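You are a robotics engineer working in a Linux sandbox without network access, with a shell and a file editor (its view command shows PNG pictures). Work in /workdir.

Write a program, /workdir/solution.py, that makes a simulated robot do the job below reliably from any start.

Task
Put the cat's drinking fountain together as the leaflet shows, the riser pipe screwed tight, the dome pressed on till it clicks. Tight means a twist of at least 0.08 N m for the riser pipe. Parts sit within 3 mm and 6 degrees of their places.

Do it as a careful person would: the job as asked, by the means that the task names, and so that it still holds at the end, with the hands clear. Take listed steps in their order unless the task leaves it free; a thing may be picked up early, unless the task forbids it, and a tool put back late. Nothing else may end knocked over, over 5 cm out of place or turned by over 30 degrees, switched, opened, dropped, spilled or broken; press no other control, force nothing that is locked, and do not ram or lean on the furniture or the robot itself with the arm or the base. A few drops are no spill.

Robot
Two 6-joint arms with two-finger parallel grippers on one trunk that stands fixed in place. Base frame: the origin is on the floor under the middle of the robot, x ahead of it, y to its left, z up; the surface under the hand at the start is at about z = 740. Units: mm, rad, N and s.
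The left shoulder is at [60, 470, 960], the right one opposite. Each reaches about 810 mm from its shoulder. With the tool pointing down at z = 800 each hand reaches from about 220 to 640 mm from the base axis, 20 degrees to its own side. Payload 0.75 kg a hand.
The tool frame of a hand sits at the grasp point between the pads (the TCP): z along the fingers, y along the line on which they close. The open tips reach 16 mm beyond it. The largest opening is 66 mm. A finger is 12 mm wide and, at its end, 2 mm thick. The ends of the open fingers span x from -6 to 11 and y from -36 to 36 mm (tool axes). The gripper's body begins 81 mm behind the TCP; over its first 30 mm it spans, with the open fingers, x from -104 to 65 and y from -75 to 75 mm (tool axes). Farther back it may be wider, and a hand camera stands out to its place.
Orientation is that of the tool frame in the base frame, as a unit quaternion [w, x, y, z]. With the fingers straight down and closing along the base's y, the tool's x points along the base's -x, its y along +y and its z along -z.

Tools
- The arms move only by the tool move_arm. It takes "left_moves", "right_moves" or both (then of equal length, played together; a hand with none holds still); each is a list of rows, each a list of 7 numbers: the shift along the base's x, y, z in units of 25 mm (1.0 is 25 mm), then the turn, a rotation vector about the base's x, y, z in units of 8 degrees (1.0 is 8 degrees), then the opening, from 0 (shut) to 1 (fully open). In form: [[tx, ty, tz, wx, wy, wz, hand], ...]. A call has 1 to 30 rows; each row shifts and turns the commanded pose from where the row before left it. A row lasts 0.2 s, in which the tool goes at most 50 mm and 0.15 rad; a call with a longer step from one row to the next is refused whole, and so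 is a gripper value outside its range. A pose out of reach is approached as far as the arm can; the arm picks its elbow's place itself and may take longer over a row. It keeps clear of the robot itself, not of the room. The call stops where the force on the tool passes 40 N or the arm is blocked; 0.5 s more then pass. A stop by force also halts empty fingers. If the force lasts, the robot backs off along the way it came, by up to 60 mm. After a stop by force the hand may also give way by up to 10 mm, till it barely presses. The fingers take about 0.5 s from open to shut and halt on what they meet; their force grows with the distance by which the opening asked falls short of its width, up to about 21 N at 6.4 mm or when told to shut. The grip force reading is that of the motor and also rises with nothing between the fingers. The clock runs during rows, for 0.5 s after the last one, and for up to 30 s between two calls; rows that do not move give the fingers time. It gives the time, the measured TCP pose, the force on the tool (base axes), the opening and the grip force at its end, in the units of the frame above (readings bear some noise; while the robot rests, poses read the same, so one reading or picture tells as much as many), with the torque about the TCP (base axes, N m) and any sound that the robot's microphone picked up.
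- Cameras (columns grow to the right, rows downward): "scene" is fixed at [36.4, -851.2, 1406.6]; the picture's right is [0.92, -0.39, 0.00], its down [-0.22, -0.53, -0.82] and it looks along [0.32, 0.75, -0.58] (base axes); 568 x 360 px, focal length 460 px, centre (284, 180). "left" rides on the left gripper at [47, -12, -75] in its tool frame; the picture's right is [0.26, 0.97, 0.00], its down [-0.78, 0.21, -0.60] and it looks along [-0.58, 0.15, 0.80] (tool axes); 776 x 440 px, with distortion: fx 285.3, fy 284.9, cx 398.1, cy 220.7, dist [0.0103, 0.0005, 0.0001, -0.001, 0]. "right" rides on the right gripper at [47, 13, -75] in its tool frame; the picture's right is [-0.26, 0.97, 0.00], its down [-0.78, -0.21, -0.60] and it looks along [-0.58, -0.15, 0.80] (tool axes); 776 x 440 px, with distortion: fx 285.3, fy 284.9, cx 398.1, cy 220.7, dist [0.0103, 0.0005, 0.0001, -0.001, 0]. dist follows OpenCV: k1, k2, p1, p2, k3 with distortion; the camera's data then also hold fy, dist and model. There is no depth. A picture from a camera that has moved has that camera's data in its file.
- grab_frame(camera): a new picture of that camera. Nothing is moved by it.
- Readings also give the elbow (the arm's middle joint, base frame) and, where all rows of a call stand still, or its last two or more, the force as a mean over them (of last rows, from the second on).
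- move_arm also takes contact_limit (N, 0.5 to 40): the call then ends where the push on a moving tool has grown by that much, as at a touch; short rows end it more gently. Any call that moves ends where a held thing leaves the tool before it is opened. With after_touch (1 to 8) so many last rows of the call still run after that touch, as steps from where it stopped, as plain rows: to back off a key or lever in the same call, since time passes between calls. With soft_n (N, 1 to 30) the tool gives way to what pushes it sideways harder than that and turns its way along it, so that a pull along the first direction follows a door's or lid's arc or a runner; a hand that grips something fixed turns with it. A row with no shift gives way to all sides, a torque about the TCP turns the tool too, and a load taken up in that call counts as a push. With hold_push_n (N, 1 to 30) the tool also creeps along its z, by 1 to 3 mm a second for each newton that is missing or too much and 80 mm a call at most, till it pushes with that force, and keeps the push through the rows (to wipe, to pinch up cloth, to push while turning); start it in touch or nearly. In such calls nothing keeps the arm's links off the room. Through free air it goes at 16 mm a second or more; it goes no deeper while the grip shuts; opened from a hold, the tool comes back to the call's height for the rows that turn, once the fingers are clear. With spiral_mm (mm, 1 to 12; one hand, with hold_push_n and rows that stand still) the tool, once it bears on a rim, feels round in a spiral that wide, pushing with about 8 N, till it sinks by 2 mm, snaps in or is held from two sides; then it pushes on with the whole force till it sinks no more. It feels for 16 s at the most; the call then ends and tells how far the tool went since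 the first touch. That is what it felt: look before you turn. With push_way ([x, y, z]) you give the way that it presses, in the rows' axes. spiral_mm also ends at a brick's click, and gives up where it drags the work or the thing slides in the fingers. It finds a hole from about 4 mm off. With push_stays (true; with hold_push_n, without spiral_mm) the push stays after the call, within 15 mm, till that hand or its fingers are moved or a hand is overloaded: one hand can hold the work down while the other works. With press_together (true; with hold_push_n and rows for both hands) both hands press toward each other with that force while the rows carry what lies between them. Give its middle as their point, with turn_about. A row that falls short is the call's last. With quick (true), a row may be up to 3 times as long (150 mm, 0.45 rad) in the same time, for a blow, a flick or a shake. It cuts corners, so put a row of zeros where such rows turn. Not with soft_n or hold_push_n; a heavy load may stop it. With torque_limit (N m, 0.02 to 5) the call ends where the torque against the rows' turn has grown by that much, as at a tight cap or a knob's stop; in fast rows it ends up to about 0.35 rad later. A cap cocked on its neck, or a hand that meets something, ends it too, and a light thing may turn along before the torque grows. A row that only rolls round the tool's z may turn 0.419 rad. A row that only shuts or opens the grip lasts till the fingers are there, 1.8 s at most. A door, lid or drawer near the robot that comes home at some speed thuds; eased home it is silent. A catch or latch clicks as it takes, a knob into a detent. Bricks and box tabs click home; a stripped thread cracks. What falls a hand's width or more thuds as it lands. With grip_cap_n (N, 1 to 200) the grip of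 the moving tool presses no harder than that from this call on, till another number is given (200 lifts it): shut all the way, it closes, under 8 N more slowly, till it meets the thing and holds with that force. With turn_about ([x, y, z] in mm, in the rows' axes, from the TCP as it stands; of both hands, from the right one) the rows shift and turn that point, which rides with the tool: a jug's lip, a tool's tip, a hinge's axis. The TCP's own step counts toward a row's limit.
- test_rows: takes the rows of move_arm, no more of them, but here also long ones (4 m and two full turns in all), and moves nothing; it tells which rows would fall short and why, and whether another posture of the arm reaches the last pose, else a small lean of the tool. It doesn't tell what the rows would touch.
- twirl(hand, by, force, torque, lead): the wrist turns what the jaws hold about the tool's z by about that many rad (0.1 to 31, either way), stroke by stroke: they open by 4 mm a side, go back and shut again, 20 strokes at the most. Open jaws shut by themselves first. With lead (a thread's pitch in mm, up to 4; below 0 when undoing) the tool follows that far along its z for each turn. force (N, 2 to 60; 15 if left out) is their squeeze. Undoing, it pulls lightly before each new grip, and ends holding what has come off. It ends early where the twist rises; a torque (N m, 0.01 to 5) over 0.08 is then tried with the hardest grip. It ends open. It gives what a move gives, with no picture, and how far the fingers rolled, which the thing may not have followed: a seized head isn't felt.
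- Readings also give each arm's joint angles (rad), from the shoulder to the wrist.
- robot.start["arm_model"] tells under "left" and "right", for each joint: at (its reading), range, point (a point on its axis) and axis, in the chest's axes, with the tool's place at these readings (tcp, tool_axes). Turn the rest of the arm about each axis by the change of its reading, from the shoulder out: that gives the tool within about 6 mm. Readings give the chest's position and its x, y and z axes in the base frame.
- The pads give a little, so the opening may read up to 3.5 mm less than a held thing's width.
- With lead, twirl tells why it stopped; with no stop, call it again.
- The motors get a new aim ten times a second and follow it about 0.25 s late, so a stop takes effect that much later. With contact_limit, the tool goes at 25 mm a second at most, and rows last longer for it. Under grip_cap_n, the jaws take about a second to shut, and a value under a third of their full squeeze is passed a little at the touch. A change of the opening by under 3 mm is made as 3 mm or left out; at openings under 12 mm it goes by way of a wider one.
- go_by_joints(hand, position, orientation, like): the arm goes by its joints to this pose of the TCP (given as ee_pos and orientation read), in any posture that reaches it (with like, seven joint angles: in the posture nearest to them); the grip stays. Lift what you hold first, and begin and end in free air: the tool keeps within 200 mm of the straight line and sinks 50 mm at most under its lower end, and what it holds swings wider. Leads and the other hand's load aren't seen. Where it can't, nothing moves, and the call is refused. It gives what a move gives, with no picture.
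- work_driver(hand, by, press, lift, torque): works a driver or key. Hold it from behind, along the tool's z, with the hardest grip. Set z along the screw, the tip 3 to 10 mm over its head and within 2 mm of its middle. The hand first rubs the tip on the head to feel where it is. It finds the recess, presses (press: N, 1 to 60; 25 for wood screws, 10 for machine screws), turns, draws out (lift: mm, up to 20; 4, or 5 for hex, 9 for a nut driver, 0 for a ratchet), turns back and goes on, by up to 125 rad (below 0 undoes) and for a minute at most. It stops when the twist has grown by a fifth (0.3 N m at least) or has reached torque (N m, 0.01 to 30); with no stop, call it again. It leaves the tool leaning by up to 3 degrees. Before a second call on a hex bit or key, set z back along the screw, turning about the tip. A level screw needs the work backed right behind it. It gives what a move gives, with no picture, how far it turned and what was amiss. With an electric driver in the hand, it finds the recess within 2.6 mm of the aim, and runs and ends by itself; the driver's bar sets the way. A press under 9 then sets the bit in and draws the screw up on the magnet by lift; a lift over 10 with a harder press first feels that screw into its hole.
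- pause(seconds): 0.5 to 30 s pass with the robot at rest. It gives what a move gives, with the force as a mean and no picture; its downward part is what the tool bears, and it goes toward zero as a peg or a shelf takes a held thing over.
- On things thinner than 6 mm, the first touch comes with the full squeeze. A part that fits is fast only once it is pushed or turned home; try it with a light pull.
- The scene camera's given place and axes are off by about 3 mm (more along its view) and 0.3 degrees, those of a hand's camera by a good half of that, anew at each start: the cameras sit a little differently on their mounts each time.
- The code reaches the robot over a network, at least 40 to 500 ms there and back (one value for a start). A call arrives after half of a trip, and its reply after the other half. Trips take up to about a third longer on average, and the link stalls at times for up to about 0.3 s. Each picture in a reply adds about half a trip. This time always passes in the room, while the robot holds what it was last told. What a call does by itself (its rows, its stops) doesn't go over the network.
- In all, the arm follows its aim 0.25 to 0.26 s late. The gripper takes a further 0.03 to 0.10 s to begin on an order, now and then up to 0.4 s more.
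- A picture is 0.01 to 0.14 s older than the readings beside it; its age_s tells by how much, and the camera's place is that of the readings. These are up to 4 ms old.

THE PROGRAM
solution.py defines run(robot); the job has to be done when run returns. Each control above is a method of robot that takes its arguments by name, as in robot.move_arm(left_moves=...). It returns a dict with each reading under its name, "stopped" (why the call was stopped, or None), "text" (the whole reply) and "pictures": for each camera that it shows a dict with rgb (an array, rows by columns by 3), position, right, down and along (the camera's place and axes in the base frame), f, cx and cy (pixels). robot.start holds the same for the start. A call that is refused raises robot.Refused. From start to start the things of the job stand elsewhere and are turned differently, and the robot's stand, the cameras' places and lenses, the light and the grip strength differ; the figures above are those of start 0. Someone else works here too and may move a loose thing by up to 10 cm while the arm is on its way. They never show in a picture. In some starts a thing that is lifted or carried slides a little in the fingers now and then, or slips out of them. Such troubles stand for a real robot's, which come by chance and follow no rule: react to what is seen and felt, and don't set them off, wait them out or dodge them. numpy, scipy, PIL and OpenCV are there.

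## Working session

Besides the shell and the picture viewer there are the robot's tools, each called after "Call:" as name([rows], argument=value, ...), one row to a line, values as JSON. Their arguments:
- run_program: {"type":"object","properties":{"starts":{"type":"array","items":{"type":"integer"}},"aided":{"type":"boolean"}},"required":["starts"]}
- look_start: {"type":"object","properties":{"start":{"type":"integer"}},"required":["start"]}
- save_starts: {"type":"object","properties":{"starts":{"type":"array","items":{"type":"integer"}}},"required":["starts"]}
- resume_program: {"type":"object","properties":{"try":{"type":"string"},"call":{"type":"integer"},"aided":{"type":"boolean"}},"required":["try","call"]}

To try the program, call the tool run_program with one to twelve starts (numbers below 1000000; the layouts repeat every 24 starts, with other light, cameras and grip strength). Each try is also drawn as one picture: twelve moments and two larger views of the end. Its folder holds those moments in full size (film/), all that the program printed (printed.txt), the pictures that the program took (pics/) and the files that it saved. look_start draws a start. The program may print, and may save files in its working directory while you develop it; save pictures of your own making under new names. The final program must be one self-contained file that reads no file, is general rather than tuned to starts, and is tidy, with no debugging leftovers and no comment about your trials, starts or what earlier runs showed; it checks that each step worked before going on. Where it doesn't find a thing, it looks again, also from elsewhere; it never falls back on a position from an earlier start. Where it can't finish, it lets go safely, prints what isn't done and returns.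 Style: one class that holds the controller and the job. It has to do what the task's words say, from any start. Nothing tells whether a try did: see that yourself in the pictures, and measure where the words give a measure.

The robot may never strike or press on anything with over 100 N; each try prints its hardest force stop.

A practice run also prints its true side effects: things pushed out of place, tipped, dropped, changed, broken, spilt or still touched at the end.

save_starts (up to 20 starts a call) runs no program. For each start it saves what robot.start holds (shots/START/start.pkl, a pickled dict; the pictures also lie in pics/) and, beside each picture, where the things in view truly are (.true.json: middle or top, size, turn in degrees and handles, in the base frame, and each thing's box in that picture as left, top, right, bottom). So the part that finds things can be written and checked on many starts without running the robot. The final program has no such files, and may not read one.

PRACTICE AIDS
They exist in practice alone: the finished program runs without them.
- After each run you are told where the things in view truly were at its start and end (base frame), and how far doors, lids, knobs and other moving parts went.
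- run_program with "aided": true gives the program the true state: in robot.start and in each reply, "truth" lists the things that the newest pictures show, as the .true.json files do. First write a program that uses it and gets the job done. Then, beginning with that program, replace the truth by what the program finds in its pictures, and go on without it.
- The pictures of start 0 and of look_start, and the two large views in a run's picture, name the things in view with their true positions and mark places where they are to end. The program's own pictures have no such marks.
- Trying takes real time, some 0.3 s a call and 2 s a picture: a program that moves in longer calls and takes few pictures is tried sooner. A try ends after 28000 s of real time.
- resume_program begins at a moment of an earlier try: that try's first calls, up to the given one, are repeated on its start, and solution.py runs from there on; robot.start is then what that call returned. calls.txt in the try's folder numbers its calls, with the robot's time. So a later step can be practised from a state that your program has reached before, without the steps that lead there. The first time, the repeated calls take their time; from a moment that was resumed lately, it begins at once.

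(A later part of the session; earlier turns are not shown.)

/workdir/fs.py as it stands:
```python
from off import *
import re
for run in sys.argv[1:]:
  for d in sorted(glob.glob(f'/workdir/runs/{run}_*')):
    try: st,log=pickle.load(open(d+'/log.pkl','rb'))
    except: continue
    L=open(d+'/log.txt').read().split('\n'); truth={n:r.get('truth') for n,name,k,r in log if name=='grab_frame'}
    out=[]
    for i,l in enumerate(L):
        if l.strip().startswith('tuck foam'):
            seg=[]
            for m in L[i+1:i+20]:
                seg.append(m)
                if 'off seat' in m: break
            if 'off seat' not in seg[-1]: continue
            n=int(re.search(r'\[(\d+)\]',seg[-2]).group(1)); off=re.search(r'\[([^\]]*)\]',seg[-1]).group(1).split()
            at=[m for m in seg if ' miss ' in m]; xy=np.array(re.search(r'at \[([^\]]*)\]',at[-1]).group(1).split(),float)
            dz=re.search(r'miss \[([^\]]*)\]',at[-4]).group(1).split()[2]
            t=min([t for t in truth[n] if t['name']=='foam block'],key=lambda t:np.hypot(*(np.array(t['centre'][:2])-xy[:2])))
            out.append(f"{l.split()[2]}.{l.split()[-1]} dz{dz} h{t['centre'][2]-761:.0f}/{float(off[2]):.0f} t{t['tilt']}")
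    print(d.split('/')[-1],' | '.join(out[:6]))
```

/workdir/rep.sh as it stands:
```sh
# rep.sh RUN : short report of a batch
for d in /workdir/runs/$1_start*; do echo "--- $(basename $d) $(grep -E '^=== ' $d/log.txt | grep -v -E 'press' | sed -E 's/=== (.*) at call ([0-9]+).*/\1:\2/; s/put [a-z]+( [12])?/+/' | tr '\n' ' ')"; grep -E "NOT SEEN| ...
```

Call:
run_program(starts=[74,75,76,77,78,79,80,81,82,83,84,85], aided=true)

```text
start 74: the program ran to its end; ended at 815 s after 443 calls; force stops 0; side effects: none; picture: runs/043_start74/film.png
truly, at the start (base frame, mm): fountain basin middle [604.0, 37.0, 771.0], turned 157.0 degrees; water pump middle [535.0, 224.0, 764.0], turned -82.0 degrees; foam block middle [404.0, 260.0, 755.0], turned -45.0 degrees; foam block middle [467.0, 207.0, 759.0], turned -84.0 degrees; filter deck middle [653.0, 307.0, 752.0], turned -90.0 degrees; carbon filter middle [502.0, 400.0, 751.0], turned -93.0 degrees; carbon filter middle [502.0, 323.0, 751.0], turned -87.0 degrees; drinking dish middle [650.0, -273.0, 757.0], turned -90.0 degrees; spacer middle [516.0, -294.0, 755.0], turned 95.0 degrees; cascade saucer middle [498.0, -201.0, 753.0], turned -90.0 degrees; riser pipe middle [473.0, -295.0, 791.0], turned -90.0 degrees; bubbler dome middle [495.0, -365.0, 755.0], turned -90.0 degrees; filter tray middle [585.0, 307.0, 745.0], turned -90.0 degrees; dish tray middle [585.0, -273.0, 749.0], turned -90.0 degrees
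truly, at the end (base frame, mm): fountain basin middle [340.0, 13.0, 771.0], turned 159.0 degrees; filter deck middle [341.0, 14.0, 790.0], turned 158.0 degrees; carbon filter middle [393.0, -6.0, 794.0], turned 158.0 degrees; carbon filter middle [290.0, 34.0, 794.0], turned 158.0 degrees; drinking dish middle [341.0, 14.0, 809.0], turned -21.0 degrees; cascade saucer middle [341.0, 13.0, 853.0], turned -51.0 degrees; riser pipe middle [341.0, 14.0, 826.0], turned 140.0 degrees; bubbler dome middle [341.0, 14.0, 874.0], turned -81.0 degrees; filter tray middle [585.0, 307.0, 745.0], turned -90.0 degrees; dish tray middle [585.0, -273.0, 749.0], turned -90.0 degrees
done up to ['dome']

start 75: the program ran to its end; ended at 807 s after 451 calls; force stops 0; side effects: none; picture: runs/043_start75/film.png
truly, at the start (base frame, mm): fountain basin middle [580.0, -70.0, 771.0], turned -76.0 degrees; water pump middle [494.0, 125.0, 764.0], turned -77.0 degrees; foam block middle [423.0, 152.0, 759.0], turned -91.0 degrees; foam block middle [427.0, 102.0, 759.0], turned -79.0 degrees; filter deck middle [604.0, 219.0, 752.0], turned -85.0 degrees; carbon filter middle [445.0, 297.0, 751.0], turned -88.0 degrees; carbon filter middle [452.0, 221.0, 751.0], turned -82.0 degrees; drinking dish middle [600.0, -373.0, 757.0], turned -90.0 degrees; spacer middle [483.0, -403.0, 755.0], turned -90.0 degrees; cascade saucer middle [448.0, -301.0, 753.0], turned -90.0 degrees; riser pipe middle [423.0, -395.0, 791.0], turned -90.0 degrees; bubbler dome middle [445.0, -465.0, 755.0], turned -90.0 degrees; filter tray middle [536.0, 212.0, 745.0], turned -85.0 degrees; dish tray middle [535.0, -373.0, 749.0], turned -90.0 degrees
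truly, at the end (base frame, mm): fountain basin middle [321.0, -21.0, 771.0], turned -89.0 degrees; filter deck middle [322.0, -20.0, 790.0], turned -89.0 degrees; carbon filter middle [321.0, 34.0, 793.0], turned -89.0 degrees; carbon filter middle [323.0, -75.0, 794.0], turned -89.0 degrees; drinking dish middle [322.0, -20.0, 809.0], turned -89.0 degrees; spacer middle [321.0, -21.0, 833.0], turned -31.0 degrees; cascade saucer middle [321.0, -21.0, 853.0], turned -58.0 degrees; riser pipe middle [322.0, -21.0, 826.0], turned 163.0 degrees; bubbler dome middle [322.0, -21.0, 874.0], turned -86.0 degrees; dish tray middle [535.0, -373.0, 749.0], turned -90.0 degrees; filter tray middle [537.0, 218.0, 745.0], turned -86.0 degrees
done up to ['dome']

start 76: the program ran to its end; ended at 934 s after 499 calls; force stops 0; side effects: none; picture: runs/043_start76/film.png
truly, at the start (base frame, mm): fountain basin middle [587.0, -96.0, 771.0], turned 0.0 degrees; water pump middle [535.0, 124.0, 764.0], turned -82.0 degrees; foam block middle [521.0, 249.0, 759.0], turned 106.0 degrees; foam block middle [467.0, 107.0, 759.0], turned -84.0 degrees; filter deck middle [653.0, 207.0, 752.0], turned -90.0 degrees; carbon filter middle [502.0, 300.0, 751.0], turned -93.0 degrees; carbon filter middle [359.0, 166.0, 747.0], turned -19.0 degrees; drinking dish middle [650.0, -373.0, 757.0], turned -90.0 degrees; spacer middle [533.0, -403.0, 755.0], turned -90.0 degrees; cascade saucer middle [498.0, -301.0, 753.0], turned -90.0 degrees; riser pipe middle [473.0, -395.0, 791.0], turned -90.0 degrees; bubbler dome middle [495.0, -465.0, 755.0], turned -90.0 degrees; filter tray middle [585.0, 207.0, 745.0], turned -90.0 degrees
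truly, at the end (base frame, mm): fountain basin middle [340.0, -12.0, 771.0], turned -10.0 degrees; filter deck middle [341.0, -11.0, 790.0], turned 170.0 degrees; carbon filter middle [396.0, -20.0, 794.0], turned 170.0 degrees; carbon filter middle [286.0, -1.0, 794.0], turned -10.0 degrees; drinking dish middle [341.0, -11.0, 809.0], turned -10.0 degrees; spacer middle [340.0, -11.0, 833.0], turned -33.0 degrees; cascade saucer middle [340.0, -11.0, 853.0], turned -41.0 degrees; riser pipe middle [340.0, -11.0, 826.0], turned 148.0 degrees; bubbler dome middle [340.0, -11.0, 874.0], turned 26.0 degrees; dish tray middle [585.0, -373.0, 749.0], turned -90.0 degrees; filter tray middle [585.0, 207.0, 745.0], turned -90.0 degrees
done up to ['dome']

start 77: the program ran to its end; ended at 807 s after 446 calls; force stops 0; side effects: none; picture: runs/043_start77/film.png
truly, at the start (base frame, mm): fountain basin middle [550.0, -3.0, 771.0], turned -91.0 degrees; water pump middle [485.0, 174.0, 764.0], turned -82.0 degrees; foam block middle [335.0, 217.0, 755.0], turned 140.0 degrees; foam block middle [417.0, 157.0, 759.0], turned -84.0 degrees; filter deck middle [603.0, 257.0, 752.0], turned -90.0 degrees; carbon filter middle [442.0, 347.0, 751.0], turned 78.0 degrees; carbon filter middle [452.0, 273.0, 751.0], turned -87.0 degrees; drinking dish middle [600.0, -323.0, 757.0], turned -90.0 degrees; cascade saucer middle [448.0, -251.0, 753.0], turned -90.0 degrees; riser pipe middle [423.0, -345.0, 791.0], turned -90.0 degrees; bubbler dome middle [445.0, -415.0, 755.0], turned -90.0 degrees; filter tray middle [535.0, 257.0, 745.0], turned -90.0 degrees; dish tray middle [535.0, -323.0, 749.0], turned -90.0 degrees
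truly, at the end (base frame, mm): fountain basin middle [311.0, -9.0, 771.0], turned -90.0 degrees; filter deck middle [311.0, -8.0, 790.0], turned -90.0 degrees; carbon filter middle [311.0, 47.0, 793.0], turned 90.0 degrees; carbon filter middle [312.0, -64.0, 794.0], turned -90.0 degrees; drinking dish middle [312.0, -8.0, 809.0], turned -90.0 degrees; cascade saucer middle [311.0, -9.0, 853.0], turned -49.0 degrees; riser pipe middle [311.0, -8.0, 826.0], turned 148.0 degrees; bubbler dome middle [312.0, -8.0, 874.0], turned 36.0 degrees; dish tray middle [535.0, -323.0, 749.0], turned -90.0 degrees; filter tray middle [535.0, 257.0, 745.0], turned -90.0 degrees
done up to ['dome']

start 78: the program ran to its end; ended at 924 s after 514 calls; force stops 0; side effects: none; picture: runs/043_start78/film.png
truly, at the start (base frame, mm): fountain basin middle [482.0, 11.0, 771.0], turned 0.0 degrees; water pump middle [485.0, 174.0, 764.0], turned -82.0 degrees; foam block middle [329.0, 179.0, 755.0], turned -5.0 degrees; foam block middle [417.0, 157.0, 759.0], turned -84.0 degrees; filter deck middle [603.0, 257.0, 752.0], turned -90.0 degrees; carbon filter middle [452.0, 350.0, 751.0], turned -93.0 degrees; carbon filter middle [452.0, 273.0, 751.0], turned -87.0 degrees; drinking dish middle [600.0, -323.0, 757.0], turned -90.0 degrees; spacer middle [222.0, -290.0, 751.0], turned -90.0 degrees; cascade saucer middle [448.0, -251.0, 753.0], turned -90.0 degrees; riser pipe middle [423.0, -345.0, 791.0], turned -90.0 degrees; bubbler dome middle [445.0, -415.0, 755.0], turned -90.0 degrees; dish tray middle [535.0, -323.0, 749.0], turned -90.0 degrees; filter tray middle [535.0, 257.0, 745.0], turned -90.0 degrees
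truly, at the end (base frame, mm): fountain basin middle [342.0, -1.0, 771.0], turned -2.0 degrees; filter deck middle [343.0, -1.0, 790.0], turned 178.0 degrees; carbon filter middle [398.0, -2.0, 794.0], turned 178.0 degrees; carbon filter middle [288.0, 2.0, 794.0], turned 178.0 degrees; drinking dish middle [343.0, 0.0, 809.0], turned -2.0 degrees; cascade saucer middle [343.0, 0.0, 853.0], turned -51.0 degrees; riser pipe middle [343.0, -1.0, 826.0], turned 122.0 degrees; bubbler dome middle [343.0, 0.0, 875.0], turned -92.0 degrees; dish tray middle [535.0, -323.0, 749.0], turned -90.0 degrees; filter tray middle [535.0, 257.0, 745.0], turned -90.0 degrees
done up to ['dome']

start 79: the program ran to its end; ended at 829 s after 461 calls; force stops 0; side effects: none; picture: runs/043_start79/film.png
truly, at the start (base frame, mm): fountain basin middle [506.0, -53.0, 771.0], turned -100.0 degrees; water pump middle [485.0, 124.0, 764.0], turned -82.0 degrees; foam block middle [308.0, 199.0, 755.0], turned -94.0 degrees; foam block middle [417.0, 107.0, 759.0], turned -84.0 degrees; filter deck middle [603.0, 207.0, 752.0], turned -90.0 degrees; carbon filter middle [452.0, 300.0, 751.0], turned -93.0 degrees; carbon filter middle [452.0, 223.0, 751.0], turned -87.0 degrees; drinking dish middle [600.0, -373.0, 757.0], turned -90.0 degrees; spacer middle [483.0, -403.0, 755.0], turned -90.0 degrees; cascade saucer middle [448.0, -301.0, 753.0], turned -90.0 degrees; riser pipe middle [423.0, -395.0, 791.0], turned -90.0 degrees; bubbler dome middle [445.0, -465.0, 755.0], turned -90.0 degrees; filter tray middle [535.0, 207.0, 745.0], turned -90.0 degrees; dish tray middle [535.0, -373.0, 749.0], turned -90.0 degrees
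truly, at the end (base frame, mm): fountain basin middle [309.0, -8.0, 771.0], turned -110.0 degrees; filter deck middle [310.0, -8.0, 790.0], turned -110.0 degrees; carbon filter middle [291.0, -60.0, 794.0], turned -110.0 degrees; carbon filter middle [329.0, 44.0, 794.0], turned 70.0 degrees; drinking dish middle [310.0, -7.0, 809.0], turned -110.0 degrees; spacer middle [309.0, -8.0, 833.0], turned -21.0 degrees; cascade saucer middle [309.0, -8.0, 853.0], turned -58.0 degrees; riser pipe middle [309.0, -8.0, 826.0], turned 132.0 degrees; bubbler dome middle [309.0, -8.0, 874.0], turned -81.0 degrees; dish tray middle [535.0, -373.0, 749.0], turned -90.0 degrees; filter tray middle [535.0, 207.0, 745.0], turned -90.0 degrees
done up to ['dome']

start 80: the program ran to its end; ended at 906 s after 482 calls; force stops 0; side effects: none; picture: runs/043_start80/film.png
truly, at the start (base frame, mm): fountain basin middle [561.0, -57.0, 771.0], turned 153.0 degrees; water pump middle [485.0, 124.0, 764.0], turned -82.0 degrees; foam block middle [287.0, 161.0, 755.0], turned 23.0 degrees; foam block middle [417.0, 107.0, 759.0], turned -84.0 degrees; filter deck middle [603.0, 207.0, 752.0], turned -90.0 degrees; carbon filter middle [452.0, 300.0, 751.0], turned -93.0 degrees; carbon filter middle [452.0, 223.0, 751.0], turned -87.0 degrees; drinking dish middle [600.0, -373.0, 757.0], turned -90.0 degrees; spacer middle [369.0, -402.0, 751.0], turned 111.0 degrees; cascade saucer middle [448.0, -301.0, 753.0], turned -90.0 degrees; riser pipe middle [423.0, -395.0, 791.0], turned -90.0 degrees; bubbler dome middle [445.0, -465.0, 755.0], turned -90.0 degrees; filter tray middle [535.0, 207.0, 745.0], turned -90.0 degrees
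truly, at the end (base frame, mm): fountain basin middle [346.0, -11.0, 771.0], turned 152.0 degrees; filter deck middle [346.0, -10.0, 790.0], turned 152.0 degrees; carbon filter middle [395.0, -36.0, 794.0], turned 152.0 degrees; carbon filter middle [297.0, 15.0, 794.0], turned 152.0 degrees; drinking dish middle [346.0, -10.0, 809.0], turned -28.0 degrees; spacer middle [346.0, -11.0, 833.0], turned 172.0 degrees; cascade saucer middle [346.0, -11.0, 853.0], turned -57.0 degrees; riser pipe middle [346.0, -11.0, 826.0], turned 130.0 degrees; bubbler dome middle [346.0, -11.0, 874.0], turned -80.0 degrees; dish tray middle [536.0, -373.0, 749.0], turned -90.0 degrees; filter tray middle [535.0, 207.0, 745.0], turned -90.0 degrees
done up to ['dome']

start 81: the program ran to its end; ended at 1005 s after 476 calls; force stops 0; side effects: none; picture: runs/043_start81/film.png
truly, at the start (base frame, mm): fountain basin middle [530.0, -67.0, 771.0], turned -88.0 degrees; water pump middle [485.0, 124.0, 764.0], turned -82.0 degrees; foam block middle [318.0, 170.0, 755.0], turned -120.0 degrees; foam block middle [417.0, 107.0, 759.0], turned -84.0 degrees; filter deck middle [603.0, 207.0, 752.0], turned -90.0 degrees; carbon filter middle [452.0, 300.0, 751.0], turned -93.0 degrees; carbon filter middle [472.0, 232.0, 751.0], turned -97.0 degrees; drinking dish middle [600.0, -373.0, 757.0], turned -90.0 degrees; spacer middle [472.0, -378.0, 755.0], turned 23.0 degrees; cascade saucer middle [448.0, -301.0, 753.0], turned -90.0 degrees; riser pipe middle [423.0, -395.0, 791.0], turned -90.0 degrees; bubbler dome middle [445.0, -465.0, 755.0], turned -90.0 degrees; filter tray middle [535.0, 207.0, 745.0], turned -90.0 degrees
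truly, at the end (base frame, mm): fountain basin middle [300.0, 9.0, 771.0], turned -73.0 degrees; filter deck middle [301.0, 10.0, 790.0], turned -73.0 degrees; carbon filter middle [284.0, 63.0, 794.0], turned 107.0 degrees; carbon filter middle [316.0, -43.0, 794.0], turned -73.0 degrees; drinking dish middle [301.0, 11.0, 809.0], turned -73.0 degrees; cascade saucer middle [301.0, 9.0, 853.0], turned -50.0 degrees; riser pipe middle [301.0, 10.0, 826.0], turned 132.0 degrees; bubbler dome middle [301.0, 10.0, 874.0], turned -102.0 degrees; dish tray middle [535.0, -373.0, 749.0], turned -90.0 degrees; filter tray middle [535.0, 207.0, 745.0], turned -90.0 degrees
done up to ['dome']

start 82: the program ran to its end; ended at 783 s after 428 calls; force stops 0; side effects: none; picture: runs/043_start82/film.png
truly, at the start (base frame, mm): fountain basin middle [559.0, -69.0, 771.0], turned 107.0 degrees; water pump middle [485.0, 124.0, 764.0], turned -82.0 degrees; foam block middle [280.0, 159.0, 755.0], turned 71.0 degrees; foam block middle [417.0, 107.0, 759.0], turned -84.0 degrees; filter deck middle [603.0, 207.0, 752.0], turned -90.0 degrees; carbon filter middle [452.0, 300.0, 751.0], turned -93.0 degrees; carbon filter middle [452.0, 223.0, 751.0], turned -87.0 degrees; drinking dish middle [600.0, -373.0, 757.0], turned -90.0 degrees; spacer middle [481.0, -391.0, 755.0], turned 57.0 degrees; cascade saucer middle [448.0, -301.0, 753.0], turned -90.0 degrees; riser pipe middle [423.0, -395.0, 791.0], turned -90.0 degrees; bubbler dome middle [445.0, -465.0, 755.0], turned -90.0 degrees; filter tray middle [535.0, 207.0, 745.0], turned -90.0 degrees
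truly, at the end (base frame, mm): fountain basin middle [320.0, -8.0, 771.0], turned 141.0 degrees; filter deck middle [321.0, -8.0, 790.0], turned -39.0 degrees; carbon filter middle [278.0, 27.0, 794.0], turned 141.0 degrees; carbon filter middle [364.0, -42.0, 794.0], turned 141.0 degrees; drinking dish middle [321.0, -7.0, 809.0], turned -39.0 degrees; spacer middle [320.0, -8.0, 833.0], turned 111.0 degrees; cascade saucer middle [320.0, -8.0, 853.0], turned -68.0 degrees; riser pipe middle [320.0, -8.0, 826.0], turned 132.0 degrees; dish tray middle [535.0, -373.0, 749.0], turned -90.0 degrees; filter tray middle [535.0, 207.0, 745.0], turned -90.0 degrees
done up to ['dome']

start 83: the program ran to its end; ended at 890 s after 484 calls; force stops 0; side effects: none; picture: runs/043_start83/film.png
truly, at the start (base frame, mm): fountain basin middle [555.0, 20.0, 771.0], turned 53.0 degrees; water pump middle [485.0, 224.0, 764.0], turned -82.0 degrees; foam block middle [417.0, 308.0, 759.0], turned 12.0 degrees; foam block middle [417.0, 207.0, 759.0], turned -84.0 degrees; filter deck middle [603.0, 307.0, 752.0], turned -90.0 degrees; carbon filter middle [343.0, 397.0, 747.0], turned -156.0 degrees; carbon filter middle [278.0, 253.0, 747.0], turned -20.0 degrees; drinking dish middle [600.0, -273.0, 757.0], turned -90.0 degrees; spacer middle [483.0, -303.0, 755.0], turned -90.0 degrees; cascade saucer middle [448.0, -201.0, 753.0], turned -90.0 degrees; riser pipe middle [423.0, -295.0, 791.0], turned -90.0 degrees; bubbler dome middle [445.0, -365.0, 755.0], turned -90.0 degrees; filter tray middle [535.0, 307.0, 745.0], turned -90.0 degrees; dish tray middle [535.0, -273.0, 749.0], turned -90.0 degrees
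truly, at the end (base frame, mm): fountain basin middle [306.0, 0.0, 771.0], turned 50.0 degrees; filter deck middle [308.0, 0.0, 790.0], turned -130.0 degrees; carbon filter middle [343.0, 42.0, 794.0], turned 50.0 degrees; carbon filter middle [272.0, -43.0, 794.0], turned -130.0 degrees; drinking dish middle [307.0, 0.0, 809.0], turned -130.0 degrees; spacer middle [307.0, 0.0, 833.0], turned -43.0 degrees; cascade saucer middle [307.0, -1.0, 853.0], turned -71.0 degrees; riser pipe middle [307.0, 0.0, 826.0], turned 156.0 degrees; bubbler dome middle [307.0, 0.0, 874.0], turned -99.0 degrees; filter tray middle [535.0, 307.0, 745.0], turned -90.0 degrees; dish tray middle [535.0, -273.0, 749.0], turned -90.0 degrees
done up to ['dome']

start 84: the program ran to its end; ended at 815 s after 457 calls; force stops 0; side effects: none; picture: runs/043_start84/film.png
truly, at the start (base frame, mm): fountain basin middle [590.0, -81.0, 771.0], turned -112.0 degrees; water pump middle [535.0, 124.0, 764.0], turned -82.0 degrees; foam block middle [404.0, 217.0, 755.0], turned -176.0 degrees; foam block middle [467.0, 107.0, 759.0], turned -84.0 degrees; filter deck middle [653.0, 207.0, 752.0], turned -90.0 degrees; carbon filter middle [502.0, 300.0, 751.0], turned -93.0 degrees; carbon filter middle [502.0, 223.0, 751.0], turned -87.0 degrees; drinking dish middle [650.0, -373.0, 757.0], turned -90.0 degrees; spacer middle [533.0, -403.0, 755.0], turned -90.0 degrees; cascade saucer middle [498.0, -301.0, 753.0], turned -90.0 degrees; filter tray middle [585.0, 207.0, 745.0], turned -90.0 degrees; dish tray middle [585.0, -373.0, 749.0], turned -90.0 degrees
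truly, at the end (base frame, mm): fountain basin middle [329.0, -8.0, 771.0], turned -114.0 degrees; filter deck middle [330.0, -7.0, 790.0], turned -114.0 degrees; carbon filter middle [352.0, 43.0, 794.0], turned 66.0 degrees; carbon filter middle [307.0, -58.0, 794.0], turned -114.0 degrees; drinking dish middle [329.0, -7.0, 809.0], turned -114.0 degrees; cascade saucer middle [329.0, -9.0, 853.0], turned -53.0 degrees; riser pipe middle [329.0, -8.0, 826.0], turned 131.0 degrees; bubbler dome middle [329.0, -8.0, 874.0], turned -83.0 degrees; dish tray middle [585.0, -373.0, 749.0], turned -90.0 degrees; filter tray middle [585.0, 207.0, 745.0], turned -90.0 degrees
done up to ['dome']

start 85: the program ran to its end; ended at 1100 s after 598 calls; force stops 0; side effects: none; picture: runs/043_start85/film.png
truly, at the start (base frame, mm): fountain basin middle [595.0, 98.0, 771.0], turned -97.0 degrees; water pump middle [535.0, 274.0, 764.0], turned -82.0 degrees; foam block middle [350.0, 322.0, 755.0], turned 117.0 degrees; foam block middle [467.0, 257.0, 759.0], turned -84.0 degrees; filter deck middle [653.0, 357.0, 752.0], turned -90.0 degrees; carbon filter middle [502.0, 450.0, 751.0], turned -93.0 degrees; carbon filter middle [502.0, 373.0, 751.0], turned -87.0 degrees; drinking dish middle [650.0, -223.0, 757.0], turned -90.0 degrees; spacer middle [533.0, -253.0, 755.0], turned -90.0 degrees; cascade saucer middle [498.0, -151.0, 753.0], turned -90.0 degrees; riser pipe middle [473.0, -245.0, 791.0], turned -90.0 degrees; bubbler dome middle [495.0, -315.0, 755.0], turned -90.0 degrees; filter tray middle [585.0, 357.0, 745.0], turned -90.0 degrees; dish tray middle [585.0, -223.0, 749.0], turned -90.0 degrees
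truly, at the end (base frame, mm): fountain basin middle [313.0, 11.0, 771.0], turned -98.0 degrees; filter deck middle [313.0, 12.0, 790.0], turned -98.0 degrees; carbon filter middle [306.0, -43.0, 794.0], turned -98.0 degrees; carbon filter middle [321.0, 66.0, 794.0], turned 82.0 degrees; drinking dish middle [314.0, 12.0, 809.0], turned -98.0 degrees; cascade saucer middle [313.0, 11.0, 853.0], turned -71.0 degrees; riser pipe middle [313.0, 11.0, 826.0], turned 114.0 degrees; bubbler dome middle [313.0, 11.0, 874.0], turned -75.0 degrees; filter tray middle [585.0, 357.0, 745.0], turned -90.0 degrees; dish tray middle [585.0, -223.0, 749.0], turned -90.0 degrees
done up to ['dome']
```

```bash
cd /workdir; bash rep.sh 043; OMP_NUM_THREADS=1 python audit.py 043; OMP_NUM_THREADS=1 python fs.py 043
```

```text
--- 043_start74 basin:18 pump:32 +:44 foam 1:59 +:70 foam 2:84 +:95 pipe:111 +:126 deck:209 +:222 filter 1:246 +:258 filter 2:272 +:281 dish:297 +:311 spacer:347 +:357 saucer:379 +:389 dome:407 +:418 end:443 
The fountain is put together.
--- 043_start75 basin:18 pump:32 +:44 foam 1:59 +:70 foam 2:85 +:94 pipe:120 +:132 deck:235 +:248 filter 1:272 +:281 filter 2:295 +:304 dish:319 +:332 spacer:360 +:369 saucer:387 +:397 dome:417 +:426 end:451 
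The fountain is put together.
--- 043_start76 basin:38 pump:50 +:63 foam 1:79 +:89 foam 2:105 +:114 pipe:130 +:142 deck:237 +:249 +:289 filter 1:316 +:330 filter 2:345 +:354 dish:369 +:383 spacer:408 +:418 saucer:438 +:449 dome:467 +:476 end:499 
The fountain is put together.
--- 043_start77 basin:18 pump:33 +:44 foam 1:60 +:69 foam 2:85 +:95 pipe:111 +:123 deck:210 +:223 filter 1:247 +:256 filter 2:292 +:302 dish:318 +:330 spacer:352 +:363 saucer:381 +:390 dome:413 +:422 end:446 
The fountain is put together.
--- 043_start78 basin:18 pump:32 +:45 foam 1:61 +:72 foam 2:88 +:97 pipe:111 +:124 deck:209 +:223 filter 1:247 +:257 filter 2:271 +:281 dish:297 +:311 spacer:337 +:348 saucer:374 +:383 +:462 dome:481 +:490 end:514 
The fountain is put together.
--- 043_start79 basin:31 pump:58 +:69 foam 1:84 +:94 foam 2:111 +:121 pipe:137 +:149 deck:232 +:244 filter 1:280 +:291 filter 2:308 +:318 dish:334 +:346 spacer:370 +:379 saucer:398 +:408 dome:426 +:435 end:461 
The fountain is put together.
--- 043_start80 basin:40 pump:52 +:64 foam 1:80 +:89 foam 2:105 +:117 pipe:133 +:147 deck:245 +:257 filter 1:283 +:295 filter 2:311 +:322 dish:338 +:352 spacer:378 +:387 saucer:413 +:424 dome:444 +:455 end:482 
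The fountain is put together.
--- 043_start81 basin:31 pump:76 +:89 foam 1:103 +:112 foam 2:126 +:136 pipe:150 +:162 deck:253 +:266 filter 1:293 +:302 filter 2:318 +:328 dish:344 +:356 spacer:380 +:389 saucer:414 +:423 dome:443 +:453 end:476 
   [34] NOT SEEN basin
The fountain is put together.
--- 043_start82 basin:18 pump:42 +:55 foam 1:69 +:78 foam 2:92 +:101 pipe:115 +:128 deck:208 +:220 filter 1:243 +:252 filter 2:268 +:278 dish:295 +:309 spacer:332 +:342 saucer:362 +:372 dome:392 +:403 end:428 
The fountain is put together.
--- 043_start83 basin:18 pump:47 +:58 foam 1:72 +:83 foam 2:105 +:115 pipe:131 +:143 deck:216 +:228 filter 1:253 +:263 filter 2:279 +:300 dish:316 +:329 spacer:388 +:397 saucer:415 +:425 dome:447 +:457 end:484 
   [287] move_arm stopped in row 6 (left hand): the held thing left the tool; the commanded pose is now the measured one ['stopped in row 6 (left hand): the held thing le
the filter 2 slipped out of the fingers
   [331] NOT SEEN dish
   [333] NOT SEEN dish
   [335] NOT SEEN dish
   [337] NOT SEEN dish
   [341] NOT SEEN dish
   [346] NOT SEEN dish
   [348] NOT SEEN dish
The fountain is put together.
--- 043_start84 basin:18 pump:32 +:44 foam 1:60 +:69 foam 2:83 +:94 pipe:109 +:121 deck:222 +:234 filter 1:260 +:269 filter 2:286 +:302 dish:317 +:330 spacer:356 +:367 saucer:392 +:403 dome:423 +:432 end:457 
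   [289] NOT SEEN filter 2
The fountain is put together.
--- 043_start85 basin:18 pump:32 +:43 foam 1:58 +:68 foam 2:83 +:92 pipe:127 +:140 deck:237 +:251 filter 1:273 +:284 filter 2:300 +:311 +:382 +:452 dish:467 +:481 spacer:503 +:514 saucer:533 +:544 dome:562 +:571 end:598 
The fountain is put together.
043_start74 11 
043_start75 11 
043_start76 11 
043_start77 11 
043_start78 11 
043_start79 11 
043_start80 11 
043_start81 11 
043_start82 11 
043_start83 11 
043_start84 11 
043_start85 11 
043_start74 1.0 dz4.5 h0/2 t2 | 2.0 dz-2.2 h0/0 t0
043_start75 1.0 dz-1.1 h0/1 t1 | 2.0 dz4.4 h10/14 t5 | 2.1 dz5.1 h0/4 t2
043_start76 1.0 dz1.6 h0/-0 t0 | 2.0 dz2.7 h0/1 t0
043_start77 1.0 dz1.6 h0/-0 t0 | 2.0 dz1.7 h1/2 t1
043_start78 1.0 dz1.7 h0/1 t1 | 2.0 dz1.4 h0/-0 t0
043_start79 1.0 dz1.8 h0/-0 t0 | 2.0 dz1.4 h0/-0 t2
043_start80 1.0 dz2.5 h0/0 t0 | 2.0 dz3. h2/2 t1
043_start81 1.0 dz1.2 h0/0 t1 | 2.0 dz1.2 h0/0 t2
043_start82 1.0 dz2. h0/-0 t2 | 2.0 dz2.5 h0/1 t1
043_start83 1.0 dz2.1 h10/10 t0 | 1.1 dz2. h0/-0 t1 | 2.0 dz4.3 h0/2 t1
043_start84 1.0 dz2.7 h0/1 t1 | 2.0 dz0.8 h0/-0 t2
043_start85 1.0 dz2.1 h0/0 t1 | 2.0 dz1.6 h2/2 t8 | 2.1 dz-1.2 h8/8 t17 | 2.2 dz0.7 h1/0 t6
```

```bash
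cd /workdir; cp -r src old/src_043; sed -n '/=== put filter 2 at call 311/,/=== dish/p' runs/043_start85/log.txt | grep -v " at \[" | cut -c1-170 | head -90
```

```text
=== put filter 2 at call 311, t 594.6
   [313] left saw basin:47/0.81 filter 1:79/0.99 filter 2:262/1.00 S 1 cam [ 0.  -0.1  0.2 -0.  -0.   0. ]
    tuck filter 2 4.2 0
   [317] left saw basin:39/0.90 filter 1:84/0.99 filter 2:262/0.87 S 0 cam [ 0.   0.1 -0.1 -0.   0.   0. ]
   [322] left saw basin:59/0.71 filter 1:32/1.00 filter 2:231/0.98 S 3 cam [ 0.1  0.   0.2  0.   0.  -0. ]
      filter 2 off seat [-0.3 -2.1  2.5 -0.8 -1.5  0. ]
    tuck filter 2 4.2 1
   [325] left saw basin:92/0.66 filter 1:66/0.98 filter 2:266/1.00 S 8 cam [ 0.3 -0.1 -0.2 -0.  -0.  -0. ]
   [330] left saw basin:51/0.80 deck:97/0.88 filter 1:32/1.00 filter 2:264/0.86 S 4 cam [ 0.2  0.  -0.2 -0.   0.   0. ]
      filter 2 off seat [ 4.1 -5.3  5.7 -1.6 -0.2 -0.1]
    tuck filter 2 4.2 2
   [333] left saw basin:39/0.92 filter 1:83/0.99 filter 2:263/0.88 S 1 cam [ 0.1 -0.1  0.1  0.  -0.  -0. ]
   [338] left saw basin:62/0.71 filter 1:33/1.00 filter 2:235/0.98 S 6 cam [-0.1  0.1  0.3  0.   0.   0. ]
      filter 2 off seat [-0.4 -1.9  3.3 -0.9 -2.6 -0. ]
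    tuck filter 2 4.2 3
   [341] left saw basin:98/0.64 filter 1:62/0.97 filter 2:268/1.00 S 4 cam [ 0.   0.1  0.4 -0.   0.   0. ]
   [346] left saw basin:63/0.70 deck:73/0.78 filter 1:33/0.73 filter 2:240/0.97 S 6 cam [-0.2  0.1  0.3  0.   0.  -0. ]
      filter 2 off seat [ 0.1 -2.   2.6 -0.8 -1.5 -0.4]
    tuck filter 2 4.2 4
   [349] left saw basin:54/0.61 deck:126/0.78 filter 1:80/0.99 filter 2:268/0.87 S 16 cam [ 0.1  0.4 -0.4 -0.  -0.   0. ]
   [354] left saw basin:58/0.74 deck:102/0.75 filter 1:34/1.00 filter 2:270/0.87 S 12 cam [ 0.2 -0.2  0.8 -0.   0.1  0. ]
      filter 2 off seat [ 1.5 -2.1  3.8 -0.9 -2.7 -0.1]
    tuck filter 2 4.2 5
   [357] left saw basin:101/0.62 filter 1:60/0.98 filter 2:273/1.00 S 2 cam [-0.   0.   0.1 -0.   0.   0. ]
   [362] left saw basin:66/0.85 deck:104/0.84 filter 1:33/1.00 filter 2:244/0.97 S 12 cam [-0.4  0.1  0.2 -0.   0.  -0. ]
      filter 2 off seat [ 0.2 -2.1  2.5 -0.8 -0.1 -0.1]
   [366] left saw filter 2:273/1.00 S 1 cam [ 0.  0. -0.  0. -0.  0.]
   [368] left grip 57 gap 57.4 0.0
   plan filter 2 left cost 49 lean 0.26 seat [55.   0.   4.6] 0.0 room 1.4 2.6
   [371] left saw deck:253/0.95 saucer:37/1.00 filter 1:100/0.98 pipe:28/1.00 S 5 cam [-0.   0.2 -0.3  0.  -0.1  0. ]
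   plan filter 2 left cost 49 lean 0.26 seat [55.   0.   4.6] 0.0 room 1.4 2.7
   [373] left saw filter 2:241/0.99 S 2 cam [-0.1  0.3  0.4  0.  -0.   0. ]
   [375] left saw filter 2:271/0.97 S 1 cam [ 0.  -0.  -0.2 -0.  -0.  -0. ]
   [379] left grip 0 gap 44.3 10.6
   [382] left saw filter 2:265/1.00 S 1 cam [-0.  0. -0.  0.  0. -0.]
      truth deck [312.0, 10.0, 790.0] [782.0, 799.0] -98.0 0 err [-5.2 -2.   0.3] 0.7
      truth filter 1 [320.0, 64.0, 794.0] [786.0, 802.0] 82.0 0 err [-6.1 -1.6  1.1] 0.4
      truth filter 2 [502.0, 446.0, 807.0] [799.0, 814.0] -93.0 0 err [-7.4 -1.2  0. ] -0.0
=== put filter 2 at call 382, t 721.5
   [384] left saw filter 1:66/0.97 filter 2:265/1.00 S 0 cam [ 0.  -0.1  0.1  0.  -0.   0. ]
    tuck filter 2 4.2 0
   [387] left saw basin:42/0.57 deck:120/0.70 filter 1:80/0.99 filter 2:265/0.87 S 2 cam [ 0.1  0.2 -0.2 -0.   0.   0. ]
   [392] left saw basin:62/0.50 filter 1:32/1.00 filter 2:236/0.98 S 3 cam [-0.1  0.   0.1  0.  -0.   0. ]
      filter 2 off seat [ 0.6 -1.3  2.9 -0.7 -2.4  0.1]
    tuck filter 2 4.2 1
   [395] left saw filter 1:58/0.97 filter 2:269/1.00 S 0 cam [ 0.  0. -0. -0. -0. -0.]
   [400] left saw basin:56/0.52 deck:99/0.78 filter 1:33/1.00 filter 2:268/0.87 S 3 cam [ 0.1  0.1  0.3 -0.   0.   0. ]
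      filter 2 off seat [ 3.3 -6.8  6.  -1.7 -0.1 -0.1]
    tuck filter 2 4.2 2
   [403] left saw basin:46/0.57 filter 1:80/0.99 filter 2:268/0.88 S 1 cam [-0.  -0.  -0.2 -0.   0.   0. ]
   [408] left saw basin:57/0.54 deck:103/0.74 filter 1:35/1.00 filter 2:271/0.86 S 11 cam [ 0.   0.1 -0.4  0.  -0.  -0. ]
      filter 2 off seat [ 4.2 -1.6  3.2 -0.8 -2.9 -0. ]
    tuck filter 2 4.2 3
   [413] left saw deck:139/0.83 filter 1:58/0.95 filter 2:272/1.00 S 4 cam [-0.2  0.1 -0.4  0.  -0.   0. ]
   [418] left saw deck:109/0.79 filter 1:37/1.00 filter 2:271/0.87 S 7 cam [ 0.2 -0.1  0.4  0.   0.   0. ]
      filter 2 off seat [ 3.  -5.   6.  -1.   0.2  0.1]
    tuck filter 2 4.2 4
   [422] left saw basin:52/0.52 filter 1:78/0.97 filter 2:271/0.88 S 1 cam [-0.1  0.1 -0.2 -0.   0.   0. ]
   [427] left saw filter 1:36/1.00 filter 2:275/0.87 S 4 cam [ 0. -0.  0.  0.  0. -0.]
      filter 2 off seat [ 1.9 -1.3  3.2 -0.7 -2.8  0. ]
    tuck filter 2 4.2 5
   [430] left saw basin:107/0.86 deck:151/0.77 filter 1:59/0.97 filter 2:275/0.99 S 9 cam [-0.   0.  -0.4 -0.  -0.  -0. ]
   [435] left saw basin:62/0.76 deck:114/0.79 filter 1:36/1.00 filter 2:276/0.87 S 9 cam [ 0.  -0.2  0.4 -0.   0.   0. ]
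      filter 2 off seat [ 2.6 -6.2  6.1 -1.   0.2 -0.1]
   [438] left saw filter 2:275/1.00 S 0 cam [ 0. -0. -0.  0. -0. -0.]
   [440] left grip 57 gap 57.4 0.1
   plan filter 2 left cost 39 lean 0.26 seat [55.   0.   4.6] 0.0 room 3.6 2.7
   [443] left saw deck:284/0.85 saucer:41/1.00 filter 1:99/0.98 pipe:27/1.00 S 4 cam [-0.1  0.1 -0.4  0.1 -0.1  0. ]
   plan filter 2 left cost 39 lean 0.26 seat [55.   0.   4.6] 0.0 room 3.6 2.7
   [445] left saw filter 2:241/0.98 S 1 cam [-0.1  0.2 -0.   0.   0.   0. ]
   [447] left saw filter 2:278/0.99 S 1 cam [ 0.  -0.   0.1 -0.  -0.  -0. ]
   [449] left grip 0 gap 44.5 10.2
   [452] left saw filter 2:267/1.00 S 0 cam [-0.  0. -0.  0.  0. -0.]
      truth deck [313.0, 9.0, 790.0] [782.0, 799.0] -98.0 0 err [-5.7 -1.5  0.3] 0.8
      truth filter 1 [320.0, 64.0, 794.0] [786.0, 802.0] 82.0 0 err [-5.5 -2.   1.1] 0.5
      truth filter 2 [502.0, 444.0, 809.0] [801.0, 816.0] -93.0 0 err [-7.3 -1.2  0.3] -0.2
=== put filter 2 at call 452, t 849.1
   [454] left saw filter 1:68/0.99 filter 2:267/1.00 S 0 cam [ 0.1  0.  -0.1  0.  -0.   0. ]
    tuck filter 2 4.2 0
   [457] left saw basin:38/0.71 filter 1:84/0.98 filter 2:267/0.87 S 0 cam [-0. -0.  0. -0.  0.  0.]
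   [462] left saw basin:59/0.51 filter 1:27/1.00 filter 2:232/0.98 S 1 cam [-0.  -0.   0.1 -0.  -0.   0. ]
      filter 2 off seat [-0.7 -1.   1.7 -0.7  0.2 -0.1]
   [464] left grip 52 gap 52.4 0.4
   [467] left saw basin:101/0.63 saucer:36/1.00 filter 1:88/0.98 filter 2:203/0.99 pipe:18/1.00 S 4 cam [-0.1  0.1 -0.2 -0.   0.   0. ]
      filter 2 off seat [-0.5 -0.6  1.5 -0.9  0.1 -0. ]
      truth filter 1 [320.0, 64.0, 794.0] [786.0, 802.0] 82.0 0 err [-5.6 -1.6  1.1] 0.3
      truth filter 2 [305.0, -45.0, 794.0] [786.0, 802.0] -98.0 0 err [-5.5 -2.2  0.8] 0.6
      truth dish [650.0, -223.0, 757.0] [744.0, 770.0] -90.0 0 err [-5.1 -0.9 -0. ] 0.0
=== dish at call 467, t 875.7
```

```bash
cd /workdir; sed -n '/=== put saucer at call 383/,/=== dome/p' runs/043_start78/log.txt | grep -v " at \[" | cut -c1-170 | head -70; grep -n "snap" runs/043_start78/log.txt | cut -c1-150
```

```text
=== put saucer at call 383, t 708.7
   [385] right saw dish:257/0.88 saucer:189/0.82 S 1 cam [-0.1  0.1 -0.2  0.  -0.   0. ]
   [387] right saw dish:308/0.87 saucer:190/0.86 S 1 cam [ 0.1 -0.  -0.1  0.  -0.  -0. ]
      saucer off seat [-0.8 -2.8 30.1 -0.8  0.6 -0.5]
   [389] right saw dish:293/0.87 saucer:190/0.87 S 0 cam [ 0. -0.  0.  0. -0. -0.]
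      saucer off seat [ 1.  -1.7 33.1 -0.3  0.  -0.5]
   [391] right saw dish:283/0.87 saucer:190/0.84 S 0 cam [-0.  0.  0.  0.  0.  0.]
      saucer off seat [ 1.   0.6 33.6  0.3 -0.1 -0.1]
   [393] right saw dish:301/0.83 saucer:189/0.86 S 1 cam [ 0.1  0.  -0.1  0.   0.   0. ]
      saucer off seat [ 0.7  0.4 20.9 -0.   0.1 -0.2]
    tuck saucer 18 0
   [397] right saw dish:271/0.75 saucer:189/0.88 S 0 cam [ 0.  -0.1 -0.1 -0.  -0.  -0. ]
   [402] right saw dish:306/0.80 saucer:189/0.87 S 33 cam [-0.  -0.2 -0.2 -0.   0.  -0. ]
      saucer off seat [ 0.9  1.3 17.1 -6.2  3.3  0.3]
    tuck saucer 18 1
   [407] right saw dish:241/0.81 saucer:190/0.82 S 3 cam [-0.1 -0.3 -0.4 -0.   0.  -0. ]
   [412] right saw dish:267/0.76 saucer:186/0.87 S 5 cam [-0.  -0.1 -0.2 -0.   0.  -0. ]
      saucer off seat [ 2.1  1.8 18.3 -0.9  1.  -0.1]
    tuck saucer 18 2
   [415] right saw dish:235/0.74 saucer:186/0.83 S 1 cam [-0.1 -0.1 -0.3 -0.  -0.  -0. ]
   [420] right saw dish:246/0.74 saucer:187/0.84 S 2 cam [ 0.1 -0.1 -0.1 -0.  -0.  -0. ]
      saucer off seat [ 1.7  3.2 19.3 -0.4  0.2  0.5]
    tuck saucer 18 3
   [423] right saw dish:226/0.77 saucer:187/0.83 S 1 cam [-0.1 -0.1 -0.2 -0.   0.  -0. ]
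   [428] right saw dish:251/0.73 saucer:182/0.80 S 14 cam [-0.   0.  -0.2  0.  -0.  -0. ]
      saucer off seat [ 1.9  1.2 17.8 -3.3  2.4  0.2]
    tuck saucer 18 4
   [431] right saw saucer:182/0.79 S 0 cam [-0.  0. -0. -0.  0.  0.]
   [436] right saw dish:211/0.74 saucer:183/0.78 S 2 cam [-0.1 -0.1 -0.3 -0.  -0.  -0. ]
      saucer off seat [ 2.1  4.3 19.8  0.3 -0.2  0.2]
    tuck saucer 18 5
   [440] right saw dish:207/0.75 saucer:183/0.81 S 3 cam [ 0.  -0.1 -0.4 -0.  -0.  -0. ]
   [445] right saw dish:211/0.74 saucer:185/0.80 S 1 cam [ 0.   0.1  0.  -0.  -0.   0. ]
      saucer off seat [ 2.6  2.5 18.8  0.8 -0.6  0. ]
   [448] right saw saucer:184/0.81 S 1 cam [ 0. -0. -0. -0. -0. -0.]
   [450] right grip 38.8 gap 39.2 0.1
   plan saucer right cost 18 lean 0.0 seat [ 0.  0. 22.] 2.62 room 23.2 8.0
   [453] right saw dish:421/0.80 pipe:35/0.97 spacer:49/0.76 S 2 cam [ 0.   0.  -0.1 -0.   0.   0. ]
   plan saucer right cost 18 lean 0.0 seat [ 0.  0. 22.] 2.62 room 23.2 8.0
   [455] right saw saucer:191/1.00 S 2 cam [-0.2  0.  -0.1 -0.  -0.  -0. ]
   [457] right saw saucer:201/0.83 S 2 cam [ 0.1  0.  -0.1 -0.   0.   0. ]
   [459] right grip 0 gap 25.2 11.9
   [462] right saw saucer:189/0.75 S 1 cam [-0. -0.  0. -0.  0. -0.]
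      truth dish [343.0, -1.0, 809.0] [796.0, 822.0] -2.0 0 err [1.7 1.8 0.1] 0.1
      truth spacer [343.0, -1.0, 833.0] [822.0, 844.0] 150.0 0 err [2.  1.2 0.1] 88.2
      truth saucer [452.0, -250.0, 813.0] [803.0, 822.0] -88.0 1 err [2.7 1.3 0.4] 81.2
=== put saucer at call 462, t 836.1
   [464] right saw dish:257/0.86 saucer:189/0.86 S 0 cam [-0. -0. -0.  0. -0. -0.]
   [466] right saw dish:287/0.85 saucer:189/0.90 S 0 cam [-0.  -0.  -0.1  0.   0.  -0. ]
      saucer off seat [ 0.9  0.1 33.1 -0.2  0.  -0.1]
   [468] right saw dish:307/0.83 saucer:189/0.89 S 0 cam [ 0. -0.  0. -0.  0. -0.]
      saucer off seat [ 0.5 -0.7 20.9 -0.1  0.1 -0.1]
    tuck saucer 18 0
   [471] right saw dish:275/0.74 saucer:189/0.87 S 0 cam [ 0.1  0.1 -0.1  0.  -0.   0. ]
   [476] right saw dish:322/0.82 saucer:177/0.86 S 17 cam [ 0.2 -0.  -0.2  0.   0.  -0. ]
      saucer off seat [-0.5 -1.3  8.7 -4.6  2.4  0.3]
   [478] right grip 33.8 gap 34.4 0.1
   [481] right saw dish:392/0.77 saucer:130/1.00 pipe:20/0.95 S 3 cam [-0.   0.2  0.2  0.  -0.   0. ]
      saucer off seat [ 0.3 -0.2  0.5  0.8  0.2  0.2]
      truth spacer [343.0, -1.0, 833.0] [822.0, 844.0] 150.0 0 err [1.8 0.7 0.1] 88.3
      truth saucer [343.0, -1.0, 853.0] [844.0, 862.0] -52.0 0 err [1.8 0.4 0.1] 80.5
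      truth dome [445.0, -415.0, 755.0] [744.0, 766.0] -90.0 0 err [2.5 1.6 0. ] 88.9
=== dome at call 481, t 865.9
674:   [507] move_arm None ['heard: snap']
```

```bash
cd /workdir; cat tt.py | head -30; OMP_NUM_THREADS=1 python tt.py 043_start85 311-467 "carbon filter" | cut -c1-200 | head -60; sed -n '/=== put filter 2 at call 311/,/tuck filter 2 4.2 3/p' runs/043_start85/log.txt | cut -c1-170
```

```text
from off import *
st,log=pickle.load(open(sorted(glob.glob(f'/workdir/runs/{sys.argv[1]}*/log.pkl'),key=len)[0],'rb'))
lo,hi=map(int,sys.argv[2].split('-'))
for n,name,k,r in log:
    if name=='grab_frame' and lo<=n<=hi:
        print(n,*[f"{NAMES.get(t['name'])} {t['centre']} {t['foot_top_z']} yaw {t['yaw']} tilt {t['tilt']};" for t in r['truth'] if NAMES.get(t['name']) in sys.argv[3:]])
311
313
317
322
325
330
333
338
341
346
349
354
357
362
366
371
373
375
382
384
387
392
395
400
403
408
413
418
422
427
430
435
438
443
445
447
452
454
457
462
467
=== put filter 2 at call 311, t 594.6
   [312] left at [281.9 -44.3 838.1] miss [ 1.9 -1.6  2.5 -0.3 -0.4 -0.1] gap 44.5 F [0.7, -1.5, 2.2] t 601.4 
   [313] left saw basin:47/0.81 filter 1:79/0.99 filter 2:262/1.00 S 1 cam [ 0.  -0.1  0.2 -0.  -0.   0. ]
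    tuck filter 2 4.2 0
   [314] left at [285.1 -42.5 827. ] miss [ 2.5 -0.5  1.3 -0.5 -0.2  0. ] gap 44.5 F [-2.5, 10.1, 0.1] t 604.0 
   [315] left at [283.  -41.  824.4] miss [ 0.4  0.9 -1.4  0.1 -0.1 -0.1] gap 44.5 F [-2.0, 8.8, 0.2] t 605.5 
   [316] left at [282.9 -40.3 824.8] miss [ 0.4  1.6 -1.   0.3 -0.1  0. ] gap 44.5 F [-0.4, 3.6, -1.6] t 606.9 
   [317] left saw basin:39/0.90 filter 1:84/0.99 filter 2:262/0.87 S 0 cam [ 0.   0.1 -0.1 -0.   0.   0. ]
   [318] left at [283.7 -43.2 819.6] miss [ 1.2 -1.1  3.5 -0.6 -0.3  0.1] gap 44.5 F [-2.0, 3.0, 2.0] t 609.3 
   [319] left at [275.7 -47.6 820. ] miss [-2.1 -2.   3.9 -0.6 -0.3 -0.2] gap 44.5 F [-2.3, 10.9, 0.8] t 611.4 
   [320] left at [279.  -44.5 814.8] miss [-0.8 -1.9  3.3 -0.3 -0.5  0.1] gap 44.5 F [2.0, -7.7, -1.9] t 613.6 
   [321] left at [278.8 -44.6 813.2] miss [-1.  -2.   4.7 -0.6 -0.3 -0.1] gap 44.5 F [-1.4, 2.9, 6.6] t 615.5 
   [322] left saw basin:59/0.71 filter 1:32/1.00 filter 2:231/0.98 S 3 cam [ 0.1  0.   0.2  0.   0.  -0. ]
      filter 2 off seat [-0.3 -2.1  2.5 -0.8 -1.5  0. ]
   [323] left at [279.  -43.5 817.7] miss [ 0.1  1.  -1.8  0.2  0.1 -0.1] gap 44.5 F [1.5, -2.6, -6.3] t 617.9 
    tuck filter 2 4.2 1
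   [324] left at [277.7 -40.4 829.2] miss [ 0.1  1.2  1.1 -0.1 -0.5  0.2] gap 44.5 F [-2.8, 9.9, -0.2] t 620.0 
   [325] left saw basin:92/0.66 filter 1:66/0.98 filter 2:266/1.00 S 8 cam [ 0.3 -0.1 -0.2 -0.  -0.  -0. ]
   [326] left at [277.5 -43.4 821.1] miss [ 0.  -2.   2.8 -0.6 -0.1 -0.5] gap 44.5 F [0.3, 0.7, 0.5] t 622.5 
   [327] left at [284.9 -49.2 822.5] miss [ 3.9 -3.   4.3 -1.1 -0.4 -0.3] gap 44.5 F [-1.2, 3.3, 1.2] t 624.4 
   [328] left at [283.1 -47.7 817.6] miss [ 3.4 -5.1  6.4 -1.2 -0.3 -0.3] gap 44.5 F [3.7, -11.0, -0.9] t 626.4 
   [329] left at [282.7 -48.  817.1] miss [ 2.9 -5.4  8.8 -1.5 -0.7 -0.2] gap 44.5 F [2.9, -4.8, 7.5] t 628.5 
   [330] left saw basin:51/0.80 deck:97/0.88 filter 1:32/1.00 filter 2:264/0.86 S 4 cam [ 0.2  0.  -0.2 -0.   0.   0. ]
      filter 2 off seat [ 4.1 -5.3  5.7 -1.6 -0.2 -0.1]
   [331] left at [283.2 -48.1 825.8] miss [ 0.1 -0.6  2.8 -0.1  0.2 -0.1] gap 44.5 F [-0.2, 1.5, -2.2] t 630.8 
    tuck filter 2 4.2 2
   [332] left at [281.4 -42.  826. ] miss [-0.3  0.2  0.3 -0.3  0.1 -0.2] gap 44.5 F [-1.5, 8.6, -0.2] t 633.0 
   [333] left saw basin:39/0.92 filter 1:83/0.99 filter 2:263/0.88 S 1 cam [ 0.1 -0.1  0.1  0.  -0.  -0. ]
   [334] left at [283.2 -44.5 817.1] miss [ 1.4 -2.4  1.5 -0.5 -0.3 -0.2] gap 44.5 F [-1.8, 3.8, 2.3] t 635.6 
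   [335] left at [276.7 -47.6 816.2] miss [-0.4 -1.9  0.5 -0.5  0.1 -0.2] gap 44.5 F [0.1, 8.5, 1.0] t 637.6 
   [336] left at [278.4 -44.6 813.4] miss [-0.7 -1.9  2.2 -0.1  0.1 -0.1] gap 44.5 F [1.7, -7.4, 0.7] t 639.7 
   [337] left at [278.2 -44.7 813. ] miss [-1.  -2.   4.8 -0.5 -0.2 -0.3] gap 44.5 F [-1.6, 2.7, 8.3] t 641.4 
   [338] left saw basin:62/0.71 filter 1:33/1.00 filter 2:235/0.98 S 6 cam [-0.1  0.1  0.3  0.   0.   0. ]
      filter 2 off seat [-0.4 -1.9  3.3 -0.9 -2.6 -0. ]
   [339] left at [279.  -44.5 820.9] miss [ 0.6 -0.   1.5 -0.3 -0.  -0. ] gap 44.5 F [0.8, 1.5, -3.4] t 643.8 
    tuck filter 2 4.2 3
```

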